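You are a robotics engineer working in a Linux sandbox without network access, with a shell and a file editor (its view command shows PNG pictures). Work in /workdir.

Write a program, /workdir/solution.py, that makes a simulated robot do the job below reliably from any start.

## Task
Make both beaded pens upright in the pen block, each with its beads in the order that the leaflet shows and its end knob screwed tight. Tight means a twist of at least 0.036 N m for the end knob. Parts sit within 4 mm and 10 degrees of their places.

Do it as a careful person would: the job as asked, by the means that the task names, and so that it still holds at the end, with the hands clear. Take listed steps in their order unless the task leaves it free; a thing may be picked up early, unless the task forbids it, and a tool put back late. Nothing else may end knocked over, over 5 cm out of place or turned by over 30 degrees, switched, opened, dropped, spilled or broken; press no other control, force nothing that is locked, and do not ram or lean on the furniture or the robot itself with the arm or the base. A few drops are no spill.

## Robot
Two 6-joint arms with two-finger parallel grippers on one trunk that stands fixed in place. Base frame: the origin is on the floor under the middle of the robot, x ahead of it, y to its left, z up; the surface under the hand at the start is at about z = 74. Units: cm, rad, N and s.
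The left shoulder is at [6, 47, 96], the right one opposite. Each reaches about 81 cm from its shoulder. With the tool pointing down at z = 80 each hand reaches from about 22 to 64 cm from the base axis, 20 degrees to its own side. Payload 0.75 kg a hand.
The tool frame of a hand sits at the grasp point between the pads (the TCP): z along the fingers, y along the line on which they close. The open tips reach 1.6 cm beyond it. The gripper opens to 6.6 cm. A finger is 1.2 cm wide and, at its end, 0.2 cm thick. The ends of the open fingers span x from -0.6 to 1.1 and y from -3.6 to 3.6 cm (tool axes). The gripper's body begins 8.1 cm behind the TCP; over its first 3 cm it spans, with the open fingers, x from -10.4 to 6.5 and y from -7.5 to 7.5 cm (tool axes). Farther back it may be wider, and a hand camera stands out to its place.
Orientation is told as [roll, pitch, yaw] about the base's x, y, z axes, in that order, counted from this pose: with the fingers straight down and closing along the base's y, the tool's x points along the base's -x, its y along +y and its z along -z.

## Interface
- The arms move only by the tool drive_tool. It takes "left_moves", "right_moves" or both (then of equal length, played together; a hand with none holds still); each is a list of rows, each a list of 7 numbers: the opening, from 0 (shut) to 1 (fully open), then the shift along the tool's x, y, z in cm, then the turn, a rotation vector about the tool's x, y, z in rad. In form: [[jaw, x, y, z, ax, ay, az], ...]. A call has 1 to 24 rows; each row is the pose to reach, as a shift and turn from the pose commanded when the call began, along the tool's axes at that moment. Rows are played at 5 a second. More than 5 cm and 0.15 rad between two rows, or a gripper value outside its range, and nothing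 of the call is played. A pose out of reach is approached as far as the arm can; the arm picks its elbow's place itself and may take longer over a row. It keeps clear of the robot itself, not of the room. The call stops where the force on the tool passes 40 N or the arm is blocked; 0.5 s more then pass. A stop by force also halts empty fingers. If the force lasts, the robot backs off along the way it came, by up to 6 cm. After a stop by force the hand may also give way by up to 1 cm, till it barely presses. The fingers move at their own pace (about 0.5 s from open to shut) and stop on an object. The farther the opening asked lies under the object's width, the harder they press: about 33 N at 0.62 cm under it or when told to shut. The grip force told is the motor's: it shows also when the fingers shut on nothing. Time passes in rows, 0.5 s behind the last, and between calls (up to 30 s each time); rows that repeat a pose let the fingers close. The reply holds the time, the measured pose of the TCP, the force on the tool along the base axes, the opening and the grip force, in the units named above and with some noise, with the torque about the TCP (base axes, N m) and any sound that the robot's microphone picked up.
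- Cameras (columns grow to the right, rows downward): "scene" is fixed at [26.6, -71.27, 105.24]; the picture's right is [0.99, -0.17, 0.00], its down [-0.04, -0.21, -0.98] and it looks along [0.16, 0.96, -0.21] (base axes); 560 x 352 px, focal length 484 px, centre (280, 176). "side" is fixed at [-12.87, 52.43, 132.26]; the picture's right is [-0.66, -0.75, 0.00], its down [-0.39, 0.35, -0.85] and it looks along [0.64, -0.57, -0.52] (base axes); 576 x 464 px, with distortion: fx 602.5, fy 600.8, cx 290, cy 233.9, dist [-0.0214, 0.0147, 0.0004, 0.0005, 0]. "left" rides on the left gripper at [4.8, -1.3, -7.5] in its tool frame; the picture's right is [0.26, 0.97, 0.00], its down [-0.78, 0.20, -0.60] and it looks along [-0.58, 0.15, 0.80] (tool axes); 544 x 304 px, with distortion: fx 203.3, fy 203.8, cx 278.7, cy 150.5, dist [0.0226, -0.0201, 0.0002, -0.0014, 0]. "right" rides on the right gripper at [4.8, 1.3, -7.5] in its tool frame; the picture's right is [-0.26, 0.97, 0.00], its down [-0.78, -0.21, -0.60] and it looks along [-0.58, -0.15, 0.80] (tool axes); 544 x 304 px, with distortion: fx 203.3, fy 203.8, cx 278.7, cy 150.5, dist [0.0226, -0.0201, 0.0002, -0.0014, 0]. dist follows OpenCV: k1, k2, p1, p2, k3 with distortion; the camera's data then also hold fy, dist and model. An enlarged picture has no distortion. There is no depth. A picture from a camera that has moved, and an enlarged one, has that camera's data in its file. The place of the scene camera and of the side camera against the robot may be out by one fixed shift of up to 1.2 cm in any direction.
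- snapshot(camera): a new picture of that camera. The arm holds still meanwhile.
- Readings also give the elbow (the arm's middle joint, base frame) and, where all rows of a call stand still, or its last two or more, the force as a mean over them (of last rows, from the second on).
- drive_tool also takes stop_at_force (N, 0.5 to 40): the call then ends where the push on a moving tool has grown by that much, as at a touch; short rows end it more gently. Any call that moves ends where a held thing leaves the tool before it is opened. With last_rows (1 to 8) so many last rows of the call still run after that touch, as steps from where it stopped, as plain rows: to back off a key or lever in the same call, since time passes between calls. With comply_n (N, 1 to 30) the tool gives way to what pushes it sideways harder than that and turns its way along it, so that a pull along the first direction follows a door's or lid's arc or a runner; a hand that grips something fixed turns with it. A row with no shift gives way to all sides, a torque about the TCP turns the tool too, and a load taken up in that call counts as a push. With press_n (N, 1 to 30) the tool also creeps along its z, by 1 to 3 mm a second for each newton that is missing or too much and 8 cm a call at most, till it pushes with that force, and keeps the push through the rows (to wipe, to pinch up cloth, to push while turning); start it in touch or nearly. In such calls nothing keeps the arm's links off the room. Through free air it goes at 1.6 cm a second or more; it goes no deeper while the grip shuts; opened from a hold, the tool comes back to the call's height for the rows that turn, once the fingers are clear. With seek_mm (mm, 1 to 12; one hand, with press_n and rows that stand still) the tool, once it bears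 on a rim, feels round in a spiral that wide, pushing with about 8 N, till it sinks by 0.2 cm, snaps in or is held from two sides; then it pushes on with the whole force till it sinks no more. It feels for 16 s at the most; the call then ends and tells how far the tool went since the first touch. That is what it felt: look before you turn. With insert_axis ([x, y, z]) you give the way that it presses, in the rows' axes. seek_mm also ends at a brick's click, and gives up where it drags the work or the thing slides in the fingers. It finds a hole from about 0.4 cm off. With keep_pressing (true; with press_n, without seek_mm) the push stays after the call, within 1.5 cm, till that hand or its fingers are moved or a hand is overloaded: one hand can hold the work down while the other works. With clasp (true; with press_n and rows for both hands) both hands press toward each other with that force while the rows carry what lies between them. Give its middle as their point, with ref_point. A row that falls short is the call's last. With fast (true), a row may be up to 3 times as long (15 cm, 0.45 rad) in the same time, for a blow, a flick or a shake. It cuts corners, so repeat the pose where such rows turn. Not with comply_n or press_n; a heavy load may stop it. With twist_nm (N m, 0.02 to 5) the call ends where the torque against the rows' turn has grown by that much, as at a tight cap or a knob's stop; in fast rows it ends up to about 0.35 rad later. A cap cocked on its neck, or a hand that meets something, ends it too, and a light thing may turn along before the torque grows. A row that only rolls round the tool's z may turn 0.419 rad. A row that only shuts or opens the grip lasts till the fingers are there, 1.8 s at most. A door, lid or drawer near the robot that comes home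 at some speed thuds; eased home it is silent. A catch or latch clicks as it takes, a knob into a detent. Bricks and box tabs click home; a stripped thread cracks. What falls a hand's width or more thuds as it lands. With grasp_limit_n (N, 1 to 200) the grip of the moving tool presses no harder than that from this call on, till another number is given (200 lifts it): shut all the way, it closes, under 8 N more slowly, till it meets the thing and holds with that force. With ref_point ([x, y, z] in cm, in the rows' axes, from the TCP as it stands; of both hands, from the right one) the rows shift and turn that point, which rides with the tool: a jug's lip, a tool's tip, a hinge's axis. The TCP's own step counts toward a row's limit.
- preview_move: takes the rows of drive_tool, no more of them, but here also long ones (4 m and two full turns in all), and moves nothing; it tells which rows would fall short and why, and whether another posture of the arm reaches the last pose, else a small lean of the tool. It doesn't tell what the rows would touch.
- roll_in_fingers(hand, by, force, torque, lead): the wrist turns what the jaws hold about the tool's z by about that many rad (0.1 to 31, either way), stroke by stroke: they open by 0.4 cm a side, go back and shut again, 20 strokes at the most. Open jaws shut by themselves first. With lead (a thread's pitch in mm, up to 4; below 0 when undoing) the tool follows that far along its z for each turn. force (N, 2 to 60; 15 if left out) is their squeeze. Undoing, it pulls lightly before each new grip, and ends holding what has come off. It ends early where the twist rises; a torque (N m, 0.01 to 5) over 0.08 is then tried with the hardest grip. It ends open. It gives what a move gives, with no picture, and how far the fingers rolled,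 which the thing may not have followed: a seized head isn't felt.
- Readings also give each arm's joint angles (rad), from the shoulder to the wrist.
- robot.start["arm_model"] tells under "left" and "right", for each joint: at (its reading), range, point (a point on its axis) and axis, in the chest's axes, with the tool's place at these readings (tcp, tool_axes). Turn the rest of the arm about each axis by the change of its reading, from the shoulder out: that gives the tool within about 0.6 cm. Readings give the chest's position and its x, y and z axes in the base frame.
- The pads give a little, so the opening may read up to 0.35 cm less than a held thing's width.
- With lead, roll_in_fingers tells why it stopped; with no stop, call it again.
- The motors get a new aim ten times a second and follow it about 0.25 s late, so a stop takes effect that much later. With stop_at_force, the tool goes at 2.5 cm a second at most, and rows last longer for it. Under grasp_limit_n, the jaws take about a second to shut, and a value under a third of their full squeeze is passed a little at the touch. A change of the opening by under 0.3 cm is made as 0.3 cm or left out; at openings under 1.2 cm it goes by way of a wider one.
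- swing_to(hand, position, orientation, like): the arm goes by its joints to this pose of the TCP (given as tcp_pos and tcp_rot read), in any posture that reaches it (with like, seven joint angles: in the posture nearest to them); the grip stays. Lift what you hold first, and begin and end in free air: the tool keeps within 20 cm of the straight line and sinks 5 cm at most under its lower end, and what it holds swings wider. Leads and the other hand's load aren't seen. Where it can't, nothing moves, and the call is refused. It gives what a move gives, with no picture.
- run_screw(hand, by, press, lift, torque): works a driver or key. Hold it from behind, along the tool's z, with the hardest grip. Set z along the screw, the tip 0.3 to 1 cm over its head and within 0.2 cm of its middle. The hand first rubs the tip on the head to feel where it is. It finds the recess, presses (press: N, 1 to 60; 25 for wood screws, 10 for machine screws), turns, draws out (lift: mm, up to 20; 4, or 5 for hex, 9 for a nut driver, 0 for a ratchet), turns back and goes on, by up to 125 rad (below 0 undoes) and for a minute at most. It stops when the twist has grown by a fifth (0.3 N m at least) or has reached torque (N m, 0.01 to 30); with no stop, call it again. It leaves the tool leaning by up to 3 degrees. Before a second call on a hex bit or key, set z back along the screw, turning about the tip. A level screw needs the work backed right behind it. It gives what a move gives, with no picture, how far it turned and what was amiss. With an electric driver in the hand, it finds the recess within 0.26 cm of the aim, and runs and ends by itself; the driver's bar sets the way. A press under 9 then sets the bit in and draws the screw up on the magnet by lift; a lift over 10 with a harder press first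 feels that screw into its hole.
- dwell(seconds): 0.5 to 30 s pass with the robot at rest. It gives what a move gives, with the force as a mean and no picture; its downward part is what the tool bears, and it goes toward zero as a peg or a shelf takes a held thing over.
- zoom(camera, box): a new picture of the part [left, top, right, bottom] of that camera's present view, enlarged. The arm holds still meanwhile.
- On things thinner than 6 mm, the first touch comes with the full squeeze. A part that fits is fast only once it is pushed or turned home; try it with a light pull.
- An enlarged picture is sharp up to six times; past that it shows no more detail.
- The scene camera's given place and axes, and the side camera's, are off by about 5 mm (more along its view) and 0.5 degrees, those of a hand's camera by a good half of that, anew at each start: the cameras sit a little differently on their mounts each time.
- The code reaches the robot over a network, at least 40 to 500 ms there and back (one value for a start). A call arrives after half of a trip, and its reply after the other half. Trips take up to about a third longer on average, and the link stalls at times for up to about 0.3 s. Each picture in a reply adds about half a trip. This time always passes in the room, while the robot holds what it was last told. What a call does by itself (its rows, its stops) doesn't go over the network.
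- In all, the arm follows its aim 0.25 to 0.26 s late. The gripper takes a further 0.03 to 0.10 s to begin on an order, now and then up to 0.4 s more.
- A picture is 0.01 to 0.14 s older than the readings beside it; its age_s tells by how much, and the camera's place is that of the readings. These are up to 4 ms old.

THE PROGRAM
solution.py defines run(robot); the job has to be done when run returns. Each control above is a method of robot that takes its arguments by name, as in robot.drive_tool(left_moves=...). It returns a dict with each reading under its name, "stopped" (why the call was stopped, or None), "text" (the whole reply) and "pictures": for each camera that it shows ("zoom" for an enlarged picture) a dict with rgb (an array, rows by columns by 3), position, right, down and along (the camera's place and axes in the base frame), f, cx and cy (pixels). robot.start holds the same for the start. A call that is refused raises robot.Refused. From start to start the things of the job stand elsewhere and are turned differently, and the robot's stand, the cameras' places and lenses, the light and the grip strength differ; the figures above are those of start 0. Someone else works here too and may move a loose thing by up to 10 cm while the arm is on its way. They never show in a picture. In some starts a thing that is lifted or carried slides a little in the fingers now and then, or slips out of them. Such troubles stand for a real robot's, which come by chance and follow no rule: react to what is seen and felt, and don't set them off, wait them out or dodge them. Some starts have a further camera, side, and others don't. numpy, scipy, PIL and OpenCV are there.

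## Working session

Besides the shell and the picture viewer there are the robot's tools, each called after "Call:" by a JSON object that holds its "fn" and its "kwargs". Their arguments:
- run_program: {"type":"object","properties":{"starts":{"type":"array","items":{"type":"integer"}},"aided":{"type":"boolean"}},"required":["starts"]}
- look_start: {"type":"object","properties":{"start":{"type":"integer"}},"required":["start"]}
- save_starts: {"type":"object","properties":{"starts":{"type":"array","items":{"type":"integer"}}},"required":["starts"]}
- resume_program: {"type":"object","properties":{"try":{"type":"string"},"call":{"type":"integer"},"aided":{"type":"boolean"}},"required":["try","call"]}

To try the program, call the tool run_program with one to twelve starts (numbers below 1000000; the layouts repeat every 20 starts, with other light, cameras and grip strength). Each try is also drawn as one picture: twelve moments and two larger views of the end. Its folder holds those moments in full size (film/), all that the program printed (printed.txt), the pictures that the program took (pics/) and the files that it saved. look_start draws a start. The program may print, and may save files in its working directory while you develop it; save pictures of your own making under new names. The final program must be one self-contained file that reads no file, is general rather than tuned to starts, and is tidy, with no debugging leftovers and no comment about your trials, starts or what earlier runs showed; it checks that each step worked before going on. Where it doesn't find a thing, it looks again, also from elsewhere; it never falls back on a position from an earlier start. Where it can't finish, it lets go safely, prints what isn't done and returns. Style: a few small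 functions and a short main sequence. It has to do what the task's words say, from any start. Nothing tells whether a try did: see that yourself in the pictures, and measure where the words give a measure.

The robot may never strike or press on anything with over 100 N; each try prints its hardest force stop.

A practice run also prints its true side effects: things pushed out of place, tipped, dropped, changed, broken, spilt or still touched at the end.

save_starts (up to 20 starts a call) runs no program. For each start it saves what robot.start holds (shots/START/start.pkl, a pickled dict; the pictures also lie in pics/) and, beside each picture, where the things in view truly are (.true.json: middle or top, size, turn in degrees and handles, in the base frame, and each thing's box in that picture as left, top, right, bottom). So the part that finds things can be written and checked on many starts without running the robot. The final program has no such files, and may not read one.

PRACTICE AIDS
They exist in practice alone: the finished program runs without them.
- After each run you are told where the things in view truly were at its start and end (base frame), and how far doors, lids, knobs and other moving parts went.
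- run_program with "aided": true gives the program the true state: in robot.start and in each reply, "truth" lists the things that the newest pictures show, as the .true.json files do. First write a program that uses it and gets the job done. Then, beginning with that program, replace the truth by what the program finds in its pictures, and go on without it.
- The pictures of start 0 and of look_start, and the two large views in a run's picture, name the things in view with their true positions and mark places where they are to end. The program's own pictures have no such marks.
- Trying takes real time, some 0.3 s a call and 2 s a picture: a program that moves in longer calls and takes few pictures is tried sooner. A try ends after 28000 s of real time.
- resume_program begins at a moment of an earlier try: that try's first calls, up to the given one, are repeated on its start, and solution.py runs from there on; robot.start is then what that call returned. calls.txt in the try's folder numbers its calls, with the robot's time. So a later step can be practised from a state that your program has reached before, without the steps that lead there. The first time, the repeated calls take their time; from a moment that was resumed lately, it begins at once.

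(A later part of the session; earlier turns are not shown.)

```bash
cd /workdir; tail -n +12 runs/040_start5/log.txt | cut -c1-200
```

```text
 572   picked knob [0.29 0.   1.04]
 585   grip l [41.88 -6.21 81.34] lean 1.35 w 1.05 F [-3.8  5.1  3. ]
 585   #4 fit [42.55 -6.55 82.78] moved [-0.17  0.29  0.03] tilt 2 sc [0.88 0.8 ]
 586   #6 held hold [-1.6   0.    0.38] was [-1.57  0.    0.4 ] turned 1.9 sc 1.0 w 1.05
 591   #7 held hold [0.28 0.02 1.04] was [0.29 0.   1.04] turned 1.7 sc 0.9 w 1.21
 591   #8 hover_over_rod [42.26 -6.67 90.94] moved [-0.   -0.   -0.14] tilt 0 sc [0.8  0.76]
 597   sunk False knob n 5 1.6 1.6 16.8 -1.7 | 1.6 1.8 11.1 -2.1 | 1.7 1.0 4.4 0.1 | 1.1 0.1 4.3 1.2 | end [1.11 0.07 4.22] f 2.8
 599   pull [0.05 0.05 8.6 ] [42.14 -6.96 92.39] [42.45 -6.75 82.76]
 600   hangs False [ 0.   -0.06  8.98] [41.82 -7.3  92.94] [42.29 -6.95 82.92]
 601 STOP stopped in row 4 (right hand): the held thing left the tool; the commanded pose is now the measured one
 601 RECOVER <run_path>.Stopped: the right arm stopped: stopped in row 4 (right hand): the held thing left the tool; the commanded pose is now the measured one
 604   release pink pen [42.42 -6.81 82.86] l [41.89 -6.33 81.4 ] lean 1.35 w 1.05 F [-0.5 -0.2  0.3]
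 607   #10 check_standing [42.34 -6.72 82.84] moved [-0.08  0.09 -0.02] tilt 2 sc [1.]
 607   holder left None
 613   #11 knob [28.49  4.03 75.14] moved [ 0.14 -0.22  0.35] tilt 0 sc [0.04 0.03] body [0.02 0.02]
 663 survey 24
 667   #13 knob [ 64.36 -19.93  74.87] moved [ 0.05 -0.03 -0.05] tilt 63 sc [0.36 0.41] body [0.15 0.15]
 672   #15 knob [61.71 20.46 74.03] moved [-0.03  0.12 -0.88] tilt 0 sc [0.31 0.31] body [0.1 0.1]
 676   #17 knob [65.26 55.39 76.22] moved [-0.01 -0.14  0.05] tilt 49 sc [0.45 0.44] body [0.13 0.2 ]
 725 survey 24
 730   #19 knob [61.7  20.45 74.01] moved [ 0.3   0.05 -1.19] tilt 0 sc [0.31 0.32] body [0.11 0.1 ]
 735   #21 knob [ 64.39 -19.95  74.97] moved [-0.01 -0.04 -0.08] tilt 68 sc [0.34 0.37] body [0.15 0.13]
 740   #23 knob [65.4  55.37 76.16] moved [-0.01  0.04 -0.05] tilt 47 sc [0.47 0.48] body [0.2  0.15]
 746   sunk True None n 4 -1.2 -1.2 15.6 2.9 | -1.4 -0.2 10.6 3.1 | -0.3 1.0 3.5 3.1 | -0.3 1.4 2.2 2.1 | end [-0.74  1.28 -0.45] f 2.2
 747   grip l [64.73 55.51 77.05] lean 0.44 w 0.0 F [-8.9 -0.7  2.6]
 747   picked knob [-1.58 -0.02  0.39]
 747 RECOVER <run_path>.Trouble: the fingers did not close on the knob
 751   holder left None
 755   #25 knob [66.34 56.12 75.81] moved [-0.03  0.05  0.09] tilt 135 sc [0.41 0.46] body [0.19 0.18]
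 804 survey 24
 810   #27 knob [61.82 20.35 74.69] moved [ 0.06 -0.02 -0.14] tilt 137 sc [0.47 0.23] body [0.13 0.14]
 815   #29 knob [ 64.41 -19.95  74.94] moved [ 0.01 -0.04 -0.13] tilt 64 sc [0.34 0.39] body [0.15 0.14]
 819   #31 knob [62.12 -4.65 76.49] moved [ 0.07  0.07 -0.07] tilt 115 sc [0.29 0.47] body [0.09 0.14]
 869 survey 24
 873   #33 knob [ 64.34 -19.93  74.89] moved [ 0.05 -0.03 -0.04] tilt 61 sc [0.34 0.4 ] body [0.15 0.14]
 879   #35 knob [61.76 20.39 73.96] moved [ 0.   -0.01 -0.82] tilt 0 sc [0.33 0.29] body [0.11 0.1 ]
 884   #37 knob [61.18 -4.73 75.84] moved [-0.32 -0.06 -0.53] tilt 0 sc [0.38 0.16] body [0.07 0.07]
 888   #39 knob [ 61.17 -54.44  76.34] moved [-0.13 -0.08  0.03] tilt 0 sc [0.37 0.44] body [0.15 0.18]
 888 RECOVER <run_path>.Trouble: the knob is not to be found
 892   holder left None
 896   #41 knob [ 61.13 -54.56  76.38] moved [-0.2  -0.13  0.08] tilt 0 sc [0.41 0.35] body [0.18 0.13]
 946 survey 24
 952   #43 knob [61.72 20.4  74.02] moved [-0.15 -0.03 -1.15] tilt 0 sc [0.3  0.29] body [0.1 0.1]
 957   #45 knob [ 64.4  -19.94  74.93] moved [-0.01 -0.04 -0.12] tilt 65 sc [0.35 0.38] body [0.16 0.14]
 961   #47 knob [62.31 -4.58 76.27] moved [-0.01  0.04 -0.02] tilt 118 sc [0.34 0.45] body [0.1  0.13]
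1011 survey 24
1017   #49 knob [61.7  20.42 74.06] moved [-0.17  0.11 -1.17] tilt 0 sc [0.3  0.29] body [0.11 0.1 ]
1022   #51 knob [ 64.41 -19.94  74.94] moved [-0.01 -0.04 -0.11] tilt 66 sc [0.33 0.37] body [0.14 0.12]
1026   #53 knob [ 61.32 -54.45  76.26] moved [-0.14 -0.08  0.12] tilt 0 sc [0.36 0.42] body [0.15 0.17]
1026 RECOVER <run_path>.Trouble: the knob is not to be found
1030 END t=1944
```

```bash
cd /workdir; ls; ls dev; wc -l dev/*.py; cat dev/mk.sh; cat dev/core.py
```

```text
bak
dev
pics
runs
shots
solution.py
start0
v
act.py
an1.py
an2.py
an3.py
an4.py
an5.py
an6.py
b.py
core.py
core_old.py
dry.py
e1.py
e10.py
e11.py
e12.py
e13.py
e14.py
e2.py
e3.py
e4.py
e5.py
e6.py
e7.py
e8.py
e9.py
ed.py
fit.py
har.py
k.py
lib0.py
log.py
map.py
mk.sh
off.py
outs.py
plan.py
py
sfm.py
shape.py
sheet.py
t2.py
t3.py
t4.py
t_cal.py
vis.py
x1.py
x_fric.py
x_noise.py
x_prev.py
x_servo.py
x_trace.py
   604 dev/act.py
    33 dev/an1.py
    30 dev/an2.py
     9 dev/an3.py
    14 dev/an4.py
     9 dev/an5.py
     8 dev/an6.py
    11 dev/b.py
   441 dev/core.py
   363 dev/core_old.py
    36 dev/dry.py
    20 dev/e1.py
    20 dev/e10.py
    19 dev/e11.py
    21 dev/e12.py
    23 dev/e13.py
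     7 dev/e14.py
    16 dev/e2.py
    20 dev/e3.py
    30 dev/e4.py
    35 dev/e5.py
    31 dev/e6.py
    29 dev/e7.py
    13 dev/e8.py
    45 dev/e9.py
     9 dev/ed.py
    51 dev/fit.py
    45 dev/har.py
    21 dev/k.py
    25 dev/lib0.py
   121 dev/log.py
   128 dev/map.py
    27 dev/off.py
     4 dev/outs.py
   298 dev/plan.py
   132 dev/sfm.py
    13 dev/shape.py
    12 dev/sheet.py
    19 dev/t2.py
    20 dev/t3.py
     2 dev/t4.py
    19 dev/t_cal.py
   138 dev/vis.py
    60 dev/x1.py
    21 dev/x_fric.py
    28 dev/x_noise.py
    17 dev/x_prev.py
    28 dev/x_servo.py
    20 dev/x_trace.py
  3145 total
#!/bin/bash
# dev/mk.sh ["python lines appended"]: builds solution.py with the harness
cd /workdir/dev; cat core.py vis.py map.py plan.py act.py log.py $EXTRA > ../solution.py; echo -e "$1" >> ../solution.py
"""Builds two beaded pens upright in the pen block."""
import itertools

import cv2
import numpy as np
from numpy.linalg import norm
from scipy.spatial.transform import Rotation

UP = np.array([0.0, 0.0, 1.0])


class Trouble(Exception):
    """A step did not work."""


class Stopped(Trouble):
    """The robot ended a move early."""


# ---------------------------------------------------------------- geometry

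def unit(v):
    return v / norm(v, axis=-1, keepdims=True)


def turn(vector):
    return Rotation.from_rotvec(vector).as_matrix()


def turn_of(matrix):
    return Rotation.from_matrix(matrix).as_rotvec()


def about(axis, angle):
    """The turn about x, y or z (0, 1, 2) by one angle or by many."""
    i, j = (axis + 1) % 3, (axis + 2) % 3
    c, s, m = np.cos(angle), np.sin(angle), np.zeros(np.shape(angle) + (3, 3))
    m[..., axis, axis], m[..., i, i], m[..., j, j], m[..., j, i], m[..., i, j] = 1, c, c, s, -s
    return m


def righting(direction):
    """The least turn that makes a direction point up."""
    axis = np.cross(direction, UP) + [1e-9, 0, 0]
    return turn(unit(axis) * np.arccos(np.clip(direction[..., 2:], -1, 1)))


def bearing(v):
    return np.arctan2(v[..., 1], v[..., 0])


def wrap(a):
    return (a + np.pi) % (2 * np.pi) - np.pi


def lattice(*axes):
    """All combinations of some values, one to a row."""
    return np.stack(np.meshgrid(*axes, indexing='ij'), -1).reshape(-1, len(axes))


def attitude(heading, lean):
    """Tool axes with the fingers leaning from straight down toward a heading."""
    return about(2, heading) @ about(1, np.pi - lean)


def crossing(origins, rays):
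    """The point nearest to some rays."""
    across = np.eye(3) - rays[:, :, None] * rays[:, None, :]
    return np.linalg.solve(across.sum(0) + 1e-9 * np.eye(3), np.einsum('nij,nj->i', across, origins))


# ---------------------------------------------------------------- one arm

class Arm:
    """An arm that is steered by the true pose of its tool.

    Its errors are 6 joint offsets, the base's tilt (2) and shift (3), the camera's turn (3) and
    shift (3) on its mount, and the sag of three joints under gravity.
    """
    ERROR_SIZE = np.array([.015, .01, .01, .05, .05, .05] + [.005] * 2 + [.3] * 3
                          + [.004] * 3 + [.3] * 3 + [.002] * 3)
    PLAY = np.array([.0025, .014, .005, .003, .003, .002])     # half of each joint's dead band, rad

    def __init__(self, robot, name, pair):
        self.robot, self.name, self.pair, self.side = robot, name, pair, 1 if name == 'left' else -1
        model = robot.start['arm_model'][name]
        self.signs = np.array([-self.side, 1, 1, -self.side, 1, -self.side])
        points, chest = np.array(model['point']), np.array(robot.start['chest position'])
        self.shoulder = points[1] + chest
        self.links = norm(np.diff([points[1], points[3], points[5], model['tcp']], axis=0), axis=1)
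        upper = points[3] - points[1]
        self.crank = np.arctan2(norm(upper[:2]), upper[2]) - model['at'][1]
        self.limits = np.delete(model['range'], 2, 0)
        self.errors = np.zeros(len(self.ERROR_SIZE))
        self.q = np.delete(model['at'], 2) * self.signs
        self.aim = self.q.copy()
        self.sag = np.zeros(6)
        self.opening = 6.6
        self.reply = robot.start
        self.held, self.hold = None, None       # the thing in the hand; its centre and axes in the tool's frame
        place, axes = self.read_pose(self.q)
        self.picture = robot.start['pictures'][name]
        self.mount = np.array([4.82, -1.275 * self.side, -7.46]), axes.T @ camera_axes(self.picture)
        self.camera_shift = self.picture['position'] - place - axes @ self.mount[0]

    def elbow(self, q):
        return self.shoulder + self.links[0] * (about(2, q[..., 0]) @ about(1, q[..., 1] + self.crank))[..., 2]

    def read_pose(self, q):
        """The tool's place and axes as the robot reads them at joint angles q."""
        fore = about(2, q[..., 0]) @ about(1, q[..., 1] + q[..., 2])
        axes = fore @ about(2, q[..., 3]) @ about(1, q[..., 4]) @ about(2, q[..., 5])
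        return self.elbow(q) + self.links[1] * fore[..., 2] + self.links[2] * axes[..., 2], axes

    def read_joints(self, place, axes):
        """The inverse of read_pose, with a straight elbow where the arm is too short."""
        upper, fore, hand = self.links
        wrist = place - hand * axes[..., 2] - self.shoulder
        far = np.clip(norm(wrist, axis=-1), 15, upper + fore - 1e-6)
        bend = np.arccos((far ** 2 - upper ** 2 - fore ** 2) / (2 * upper * fore))
        pitch = np.arccos(unit(wrist)[..., 2]) - np.arcsin(fore * np.sin(bend) / far)
        rest = about(1, -pitch - bend) @ about(2, -bearing(wrist)) @ axes
        return np.stack([bearing(wrist), pitch - self.crank, bend + self.crank, bearing(rest[..., 2]),
                         np.arccos(np.clip(rest[..., 2, 2], -1, 1)), np.arctan2(rest[..., 2, 1], -rest[..., 2, 0])], -1)

    def offsets(self, q, errors):
        fore, roll, bend = q[..., 1] + q[..., 2], q[..., 3], q[..., 4]
        tool = np.sin(fore) * np.cos(bend) + np.cos(fore) * np.sin(bend) * np.cos(roll)
        wrist = np.cos(fore) * np.sin(bend) + np.sin(fore) * np.cos(bend) * np.cos(roll)
        loads = np.stack([np.sin(q[..., 1] + self.crank) + .6 * np.sin(fore) + .15 * tool, np.sin(fore) + .25 * tool, wrist], -1)
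        return errors[:6] + (loads * errors[17:]) @ np.eye(6)[[1, 2, 4]]

    def pose(self, q=None, errors=None):
        """The tool's true place and axes."""
        q, errors = self.q if q is None else q, self.errors if errors is None else errors
        place, axes = self.read_pose(q + self.offsets(q, errors))
        tilt = about(0, errors[6]) @ about(1, errors[7])
        return self.shoulder + errors[8:11] + (place - self.shoulder) @ tilt.T, tilt @ axes

    def camera_pose(self, q, errors=None):
        errors = self.errors if errors is None else errors
        place, axes = self.pose(q, errors)
        return place + axes @ (self.mount[0] + errors[14:17]), axes @ turn(errors[11:14]) @ self.mount[1]

    def joints_for(self, place, axes):
        """The joint readings at which the tool truly has a pose, or many; NaN where there are none."""
        tilt = about(0, self.errors[6]) @ about(1, self.errors[7])
        true = self.read_joints(self.shoulder + (place - self.shoulder - self.errors[8:11]) @ tilt, tilt.T @ axes)
        q = wrap(true - self.offsets(true, self.errors))
        good = (self.leeway(q) > .03) & (np.minimum(q, true)[..., 2] > self.crank + .15) & (np.minimum(q, true)[..., 4] > .12)
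        return np.where(good[..., None], q, np.nan)

    def reach(self, place, axes):
        q = self.joints_for(place, axes)
        if np.isnan(q).any():
            raise Trouble(f'the {self.name} arm cannot reach {place.round(1)}')
        return q

    def leeway(self, q):
        return np.minimum(q - self.limits[:, 0], self.limits[:, 1] - q).min(-1)

    def strain(self, q):
        """How awkward postures are: near a joint's end, or with the elbow or the wrist nearly straight."""
        return .02 / self.leeway(q) ** 2 + .1 / (q[..., 2] - self.crank) ** 2 + .1 / q[..., 4] ** 2

    def note(self, reply):
        """Takes the joint angles from a reply, refined by the finer reading of the tool's place."""
        self.reply = reply
        q = np.delete(reply[self.name + '_joint angles'], 2) * self.signs
        place = self.read_pose(q)[0]
        slope = (self.read_pose(q + 1e-4 * np.eye(6))[0] - place).T / 1e-4
        miss = reply[self.name + '_tcp_pos'] - place
        self.q = q + slope.T @ np.linalg.solve(slope @ slope.T + 100 * np.eye(3), miss)

    @property
    def width(self):
        return self.reply[self.name + '_width']

    def play(self, aims, **options):
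        """Sends joint aims as rows, in as many calls as it takes."""
        aims = list(aims)
        while aims:
            place, axes = self.read_pose(self.aim)
            rows = []
            while aims and len(rows) < 24 and not (rows and norm(rows[-1][4:]) > 2.7):
                self.aim = aims.pop(0)
                goal, goal_axes = self.read_pose(self.aim)
                rows.append([round(float(v), 5) for v in (self.opening / 6.6, *axes.T @ (goal - place), *turn_of(axes.T @ goal_axes))])
            reply = self.robot.drive_tool(**{self.name + '_moves': rows}, **options)
            for arm in self.pair:
                arm.note(reply)
            if self.reply['stopped']:
                self.aim = self.q.copy()
                raise Stopped(f'the {self.name} arm stopped: {self.reply["stopped"]}')

    def steps(self, start, end, pace):
        """Joint aims from start to end, at most pace cm apart at the tool."""
        places, axes = self.read_pose(np.linspace(start, end, 9))
        shift = norm(np.diff(places, axis=0), axis=1).max()
        angle = norm(turn_of(axes[:-1].transpose(0, 2, 1) @ axes[1:]), axis=1).max()
        count = max(8 * shift / pace, 8 * angle / .13, np.abs(end - start).max() / .2, 1)
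        return list(np.linspace(start, end, int(np.ceil(count)) + 1)[1:])

    def follow(self, path, rest=1, pace=4.0, touching=False, **options):
        """Moves through a list of joint readings, leading the joints by their friction and their sag."""
        aims, before = [self.aim], self.q
        for last, q in zip([self.q, *path], path):
            aims += self.steps(aims[-1], q - self.sag + self.PLAY * np.clip((q - last) / .0018, -1, 1) ** 3, pace)
        self.play(aims[1:] + aims[-1:] * rest, **options)
        if not touching and rest:
            lag, moved = self.q - self.aim, self.q - (before if len(path) < 2 else path[-2])
            stuck = np.clip(self.sag, lag - self.PLAY, lag + self.PLAY)
            self.sag += .5 * (np.where(np.abs(moved) > .002, lag + np.sign(moved) * self.PLAY, stuck) - self.sag)

    def line(self, start, end, spacing=1.0):
        """The joint readings along a straight line between two poses."""
        swing = turn_of(start[1].T @ end[1])
        count = int(max(norm(end[0] - start[0]) / spacing, norm(swing) / .08)) + 1
        t = np.arange(1, count + 1)[:, None] / count
        return self.joints_for(start[0] + t * (end[0] - start[0]), start[1] @ turn(t * swing))

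    def glide(self, place, axes=None, pace=1.0, **options):
        """Moves the tool along a straight line, by pace cm a row."""
        start = self.pose()
        path = self.line(start, (place, start[1] if axes is None else axes), pace)
        if not np.abs(np.diff([self.q, *path], axis=0)).max() < .7:
            raise Trouble(f'the {self.name} arm cannot reach {place.round(1)}')
        self.follow(path, **options)

    def shift(self, way, rest=1):
        """Shifts the commanded pose without turning it, which the joints follow most smoothly."""
        place, axes = self.read_pose(self.aim)
        self.play([self.read_joints(place + way, axes)] * (1 + rest))

    def miss(self, point, goal):
        """The way from a point of the tool to a goal."""
        place, axes = self.pose()
        return goal - place - axes @ point

    def bearing_down(self):
        """The force with which the tool rests on something, from the shoulder's torque less its friction."""
        place, axes = self.pose()
        lever = (place - self.links[2] * axes[:, 2] - self.shoulder) / 100
        torque = np.cross(lever, self.reply[self.name + '_ft_force']) + self.reply[self.name + '_moment']
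        return (-torque @ about(2, self.q[0])[:, 1] - 1.8) / norm((place - self.shoulder)[:2] / 100)

    def sink(self, point, goal, force=3.5):
        """Lowers a point of the tool to a goal in short steps, each of which makes up for the last one's miss.

        Tells whether it got there without meeting a force.
        """
        for _ in range(24):
            miss = self.miss(point, goal)
            if miss[2] > -.12:
                return True
            if self.bearing_down() > force:
                break
            self.shift(np.clip(miss * [.7, .7, .5], [-.4, -.4, -.6], [.4, .4, -.18]))
        return False

    def grip(self, opening, force=200):
        self.opening = opening
        self.play([self.aim], grasp_limit_n=force)

    def roll(self, angle, pace=.4, **options):
        """Turns the last joint alone to some reading; tells whether a rising twist ended that early."""
        angles = np.linspace(self.aim[5], angle, int(abs(angle - self.aim[5]) / pace) + 2)
        try:
            self.play([np.append(self.aim[:5], a) for a in angles[1:]], **options)
        except Stopped:
            if 'torque grew' not in self.reply['stopped']:
                raise
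            return True
        return False

    def take(self, thing):
        place, axes = self.pose()
        self.held, self.hold = thing, (axes.T @ (thing.centre - place), axes.T @ thing.axes)

    def carried(self, q=None):
        """The centre and the axes of the thing in the hand."""
        place, axes = self.pose(q)
        return place + axes @ self.hold[0], axes @ self.hold[1]

    def release(self, opening):
        self.held.centre, self.held.axes = self.carried()
        self.held = None
        self.grip(opening)

    def look(self, point=None, radius=None):
        """A picture from the hand's camera: all of it, or enlarged on a ball around a point."""
        if point is None:
            picture = self.robot.snapshot(camera=self.name)['pictures'][self.name]
        else:
            whole = View(self, self.picture, self.q)
            height, width = whole.rgb.shape[:2]
            ball = whole.project(point + radius * np.vstack([whole.axes.T[:2], -whole.axes.T[:2]]))
            half = max(np.ptp(ball[:, 1]), np.ptp(ball[:, 0]) * height / width, height / 6) / 2
            half = np.array([width / height, 1]) * min(half, height / 2.2)
            middle = np.clip(ball.mean(0), half, [width, height] - half)
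            box = [int(round(v)) for v in (*middle - half, *middle + half)]
            picture = self.robot.zoom(camera=self.name, box=box)['pictures']['zoom']
        axes = camera_axes(picture) @ self.mount[1].T
        q = self.read_joints(picture['position'] - self.camera_shift - axes @ self.mount[0], axes)
        return View(self, picture, q if np.abs(q - self.q).max() < .05 else self.q)


# ---------------------------------------------------------------- pictures

def camera_axes(picture):
    u, _, v = np.linalg.svd(np.array([picture['right'], picture['down'], picture['along']]).T)
    return u @ v


class View:
    """A picture from a hand's camera, with the camera's true place and axes."""

    def __init__(self, arm, picture, q):
        self.arm, self.q, self.rgb, self.width = arm, q, picture['rgb'], arm.width
        self.f = picture['f']
        self.matrix = np.array([[self.f, 0, picture['cx'] - .5], [0, picture.get('fy', self.f), picture['cy'] - .5], [0, 0, 1]])
        self.dist = np.array(picture.get('dist', np.zeros(5)), float)
        self.cache = {}
        self.update()

    def update(self):
        self.place, self.axes = self.arm.camera_pose(self.q)

    def project(self, points):
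        local = (np.reshape(points, (-1, 3)) - self.place) @ self.axes
        flat = local[:, :2] / np.maximum(local[:, 2:], 1e-3)
        r2 = np.minimum((flat ** 2).sum(1, keepdims=True), 3.0)
        k1, k2, p1, p2 = self.dist[:4]
        bent = flat * (1 + k1 * r2 + k2 * r2 ** 2 + 2 * np.clip(flat, -2, 2) @ [[p2], [p1]]) + r2 * [p2, p1]
        return bent * np.diag(self.matrix)[:2] + self.matrix[:2, 2]

    def flat(self, pixels):
        return cv2.undistortPoints(np.reshape(pixels, (-1, 1, 2)).astype(float), self.matrix, self.dist)[:, 0]

    def rays(self, pixels):
        flat = self.flat(pixels)
        return unit(np.c_[flat, np.ones(len(flat))] @ self.axes.T)

    def at_height(self, pixels, z):
        rays = self.rays(pixels)
        return self.place + rays * ((z - self.place[2]) / rays[:, 2:])

    def layers(self, colour, step):
        """Log brightness of red, green and blue, and likeness to a colour, blurred to suit a step."""
        key = colour, round(2 * np.log2(step))
        if key not in self.cache:
            like = likeness(self.rgb, colour) if colour in COLOURS else np.zeros(self.rgb.shape[:2], np.float32)
            stack = np.dstack([np.log(self.rgb.astype(np.float32) + 10), like])
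            self.cache[key] = cv2.GaussianBlur(stack, (0, 0), .55 * 2 ** (key[1] / 2))
        return self.cache[key]


# ---------------------------------------------------------------- calibration

def landmarks(view):
    """SIFT points of a picture, away from the black fingers."""
    bright = cv2.morphologyEx((view.rgb.max(2) > 75).astype(np.uint8), cv2.MORPH_CLOSE, np.ones((9, 9)))
    sift = cv2.SIFT_create(1200, contrastThreshold=.02, enable_precise_upscale=True)
    points, marks = sift.detectAndCompute(cv2.cvtColor(view.rgb, cv2.COLOR_RGB2GRAY), cv2.erode(bright, np.ones((7, 7))))
    return view.flat([p.pt for p in points]), np.sqrt(marks / marks.sum(1, keepdims=True))


def matches(a, b):
    likeness = a @ b.T
    best = likeness.argmax(1)
    gaps = np.sqrt(2.00001 - 2 * np.partition(likeness, -2, axis=1)[:, -2:])
    good = np.flatnonzero((likeness.argmax(0)[best] == np.arange(len(a))) & (gaps[:, 1] < .75 * gaps[:, 0]))
    return good, best[good]


def tracks(views, flats, pairs, slack):
    """Chains the matches that agree with the cameras' poses; gives 3D points and their sightings."""
    rays = [unit(np.c_[f, np.ones(len(f))] @ v.axes.T) for v, f in zip(views, flats)]
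    groups = {}
    for (i, j), (a, b) in pairs.items():
        good = np.abs(np.cross(rays[i][a], rays[j][b]) @ unit(views[i].place - views[j].place)) < slack
        for m, n in zip(a[good], b[good]):
            one, two = groups.get((i, m), {i: m}), groups.get((j, n), {j: n})
            if one is not two and not one.keys() & two.keys():
                one.update(two)
                groups.update({key: one for key in one.items()})
    points, sightings = [], []
    for group in {id(g): g for g in groups.values() if len(g) > 2}.values():
        origins, seen = np.array([views[i].place for i in group]), np.array([rays[i][m] for i, m in group.items()])
        point = crossing(origins, seen)
        if np.median(norm(unit(point - origins) - seen, axis=1)) < slack and 8 < norm(point - origins, axis=1).min() < 120:
            sightings += [(i, len(points), *flats[i][m]) for i, m in group.items()]
            points.append(point)
    return np.array(points), np.array(sightings)


def adjust(arms, views, points, sightings, scales):
    """Bundle adjustment of the arms' errors and the points; gives the misses in pixels."""
    which, point = sightings[:, :2].T.astype(int)
    size, f = len(Arm.ERROR_SIZE), views[0].f
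    prior = np.tile(Arm.ERROR_SIZE, len(arms)) ** -2.0
    for scale in scales:
        slopes = np.zeros((len(views), 6, size * len(arms)))
        for view, slope in zip(views, slopes):
            for k in range(size):
                place, axes = view.arm.camera_pose(view.q, view.arm.errors + 1e-5 * np.eye(size)[k])
                spin = axes @ view.axes.T
                slope[:, arms.index(view.arm) * size + k] = np.r_[spin[2, 1], spin[0, 2], spin[1, 0], place - view.place] / 1e-5
        axes, offset = np.array([v.axes for v in views])[which], points[point] - np.array([v.place for v in views])[which]
        local = np.einsum('nji,nj->ni', axes, offset)
        depth = np.maximum(local[:, 2:], 1)
        miss = (local[:, :2] / depth - sightings[:, 2:]) * f
        weight = 2 / np.sqrt(1 + (miss ** 2).sum(1, keepdims=True) / scale ** 2)
        by_point = (axes[:, :, :2] - axes[:, :, 2:] * (local[:, :2] / depth)[:, None]).transpose(0, 2, 1) * (f * weight / depth)[..., None]
        by_error = np.concatenate([np.cross(by_point, offset[:, None]), -by_point], 2) @ slopes[which]
        own, mixed, pull = np.zeros((len(points), 3, 3)) + 1e-3 * np.eye(3), np.zeros((len(points), 3, len(prior))), np.zeros((len(points), 3))
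        np.add.at(own, point, by_point.transpose(0, 2, 1) @ by_point)
        np.add.at(mixed, point, by_point.transpose(0, 2, 1) @ by_error)
        np.add.at(pull, point, np.einsum('nij,ni->nj', by_point, miss * weight))
        own = np.linalg.inv(own)
        flat, shared = by_error.reshape(-1, len(prior)), (own @ mixed).reshape(-1, len(prior))
        step = -np.linalg.solve(flat.T @ flat + np.diag(prior) - mixed.reshape(-1, len(prior)).T @ shared,
                                flat.T @ (miss * weight).ravel() + prior * np.concatenate([a.errors for a in arms]) - shared.T @ pull.ravel())
        points -= np.einsum('nij,nj->ni', own, pull + mixed @ step)
        for arm, change in zip(arms, step.reshape(len(arms), -1)):
            arm.errors = arm.errors + change
        for view in views:
            view.update()
    return norm(miss, axis=1)


def calibrate(arms, views):
    """Finds the arms' errors from pictures of the same things taken in many postures."""
    flats, marks = zip(*map(landmarks, views))
    pairs = {(i, j): matches(marks[i], marks[j]) for i, j in itertools.combinations(range(len(views)), 2)}
    for slack, scales in ((.1, np.geomspace(10, 1, 8)), (.012, np.geomspace(2, .5, 5)), (.005, [.5] * 4)):
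        points, sightings = tracks(views, flats, pairs, slack)
        misses = adjust(arms, views, points, sightings, scales)
    if len(points) < 100 or np.median(misses) > 1:
        raise Trouble('the pictures do not agree on where the hands are')
    return points
```

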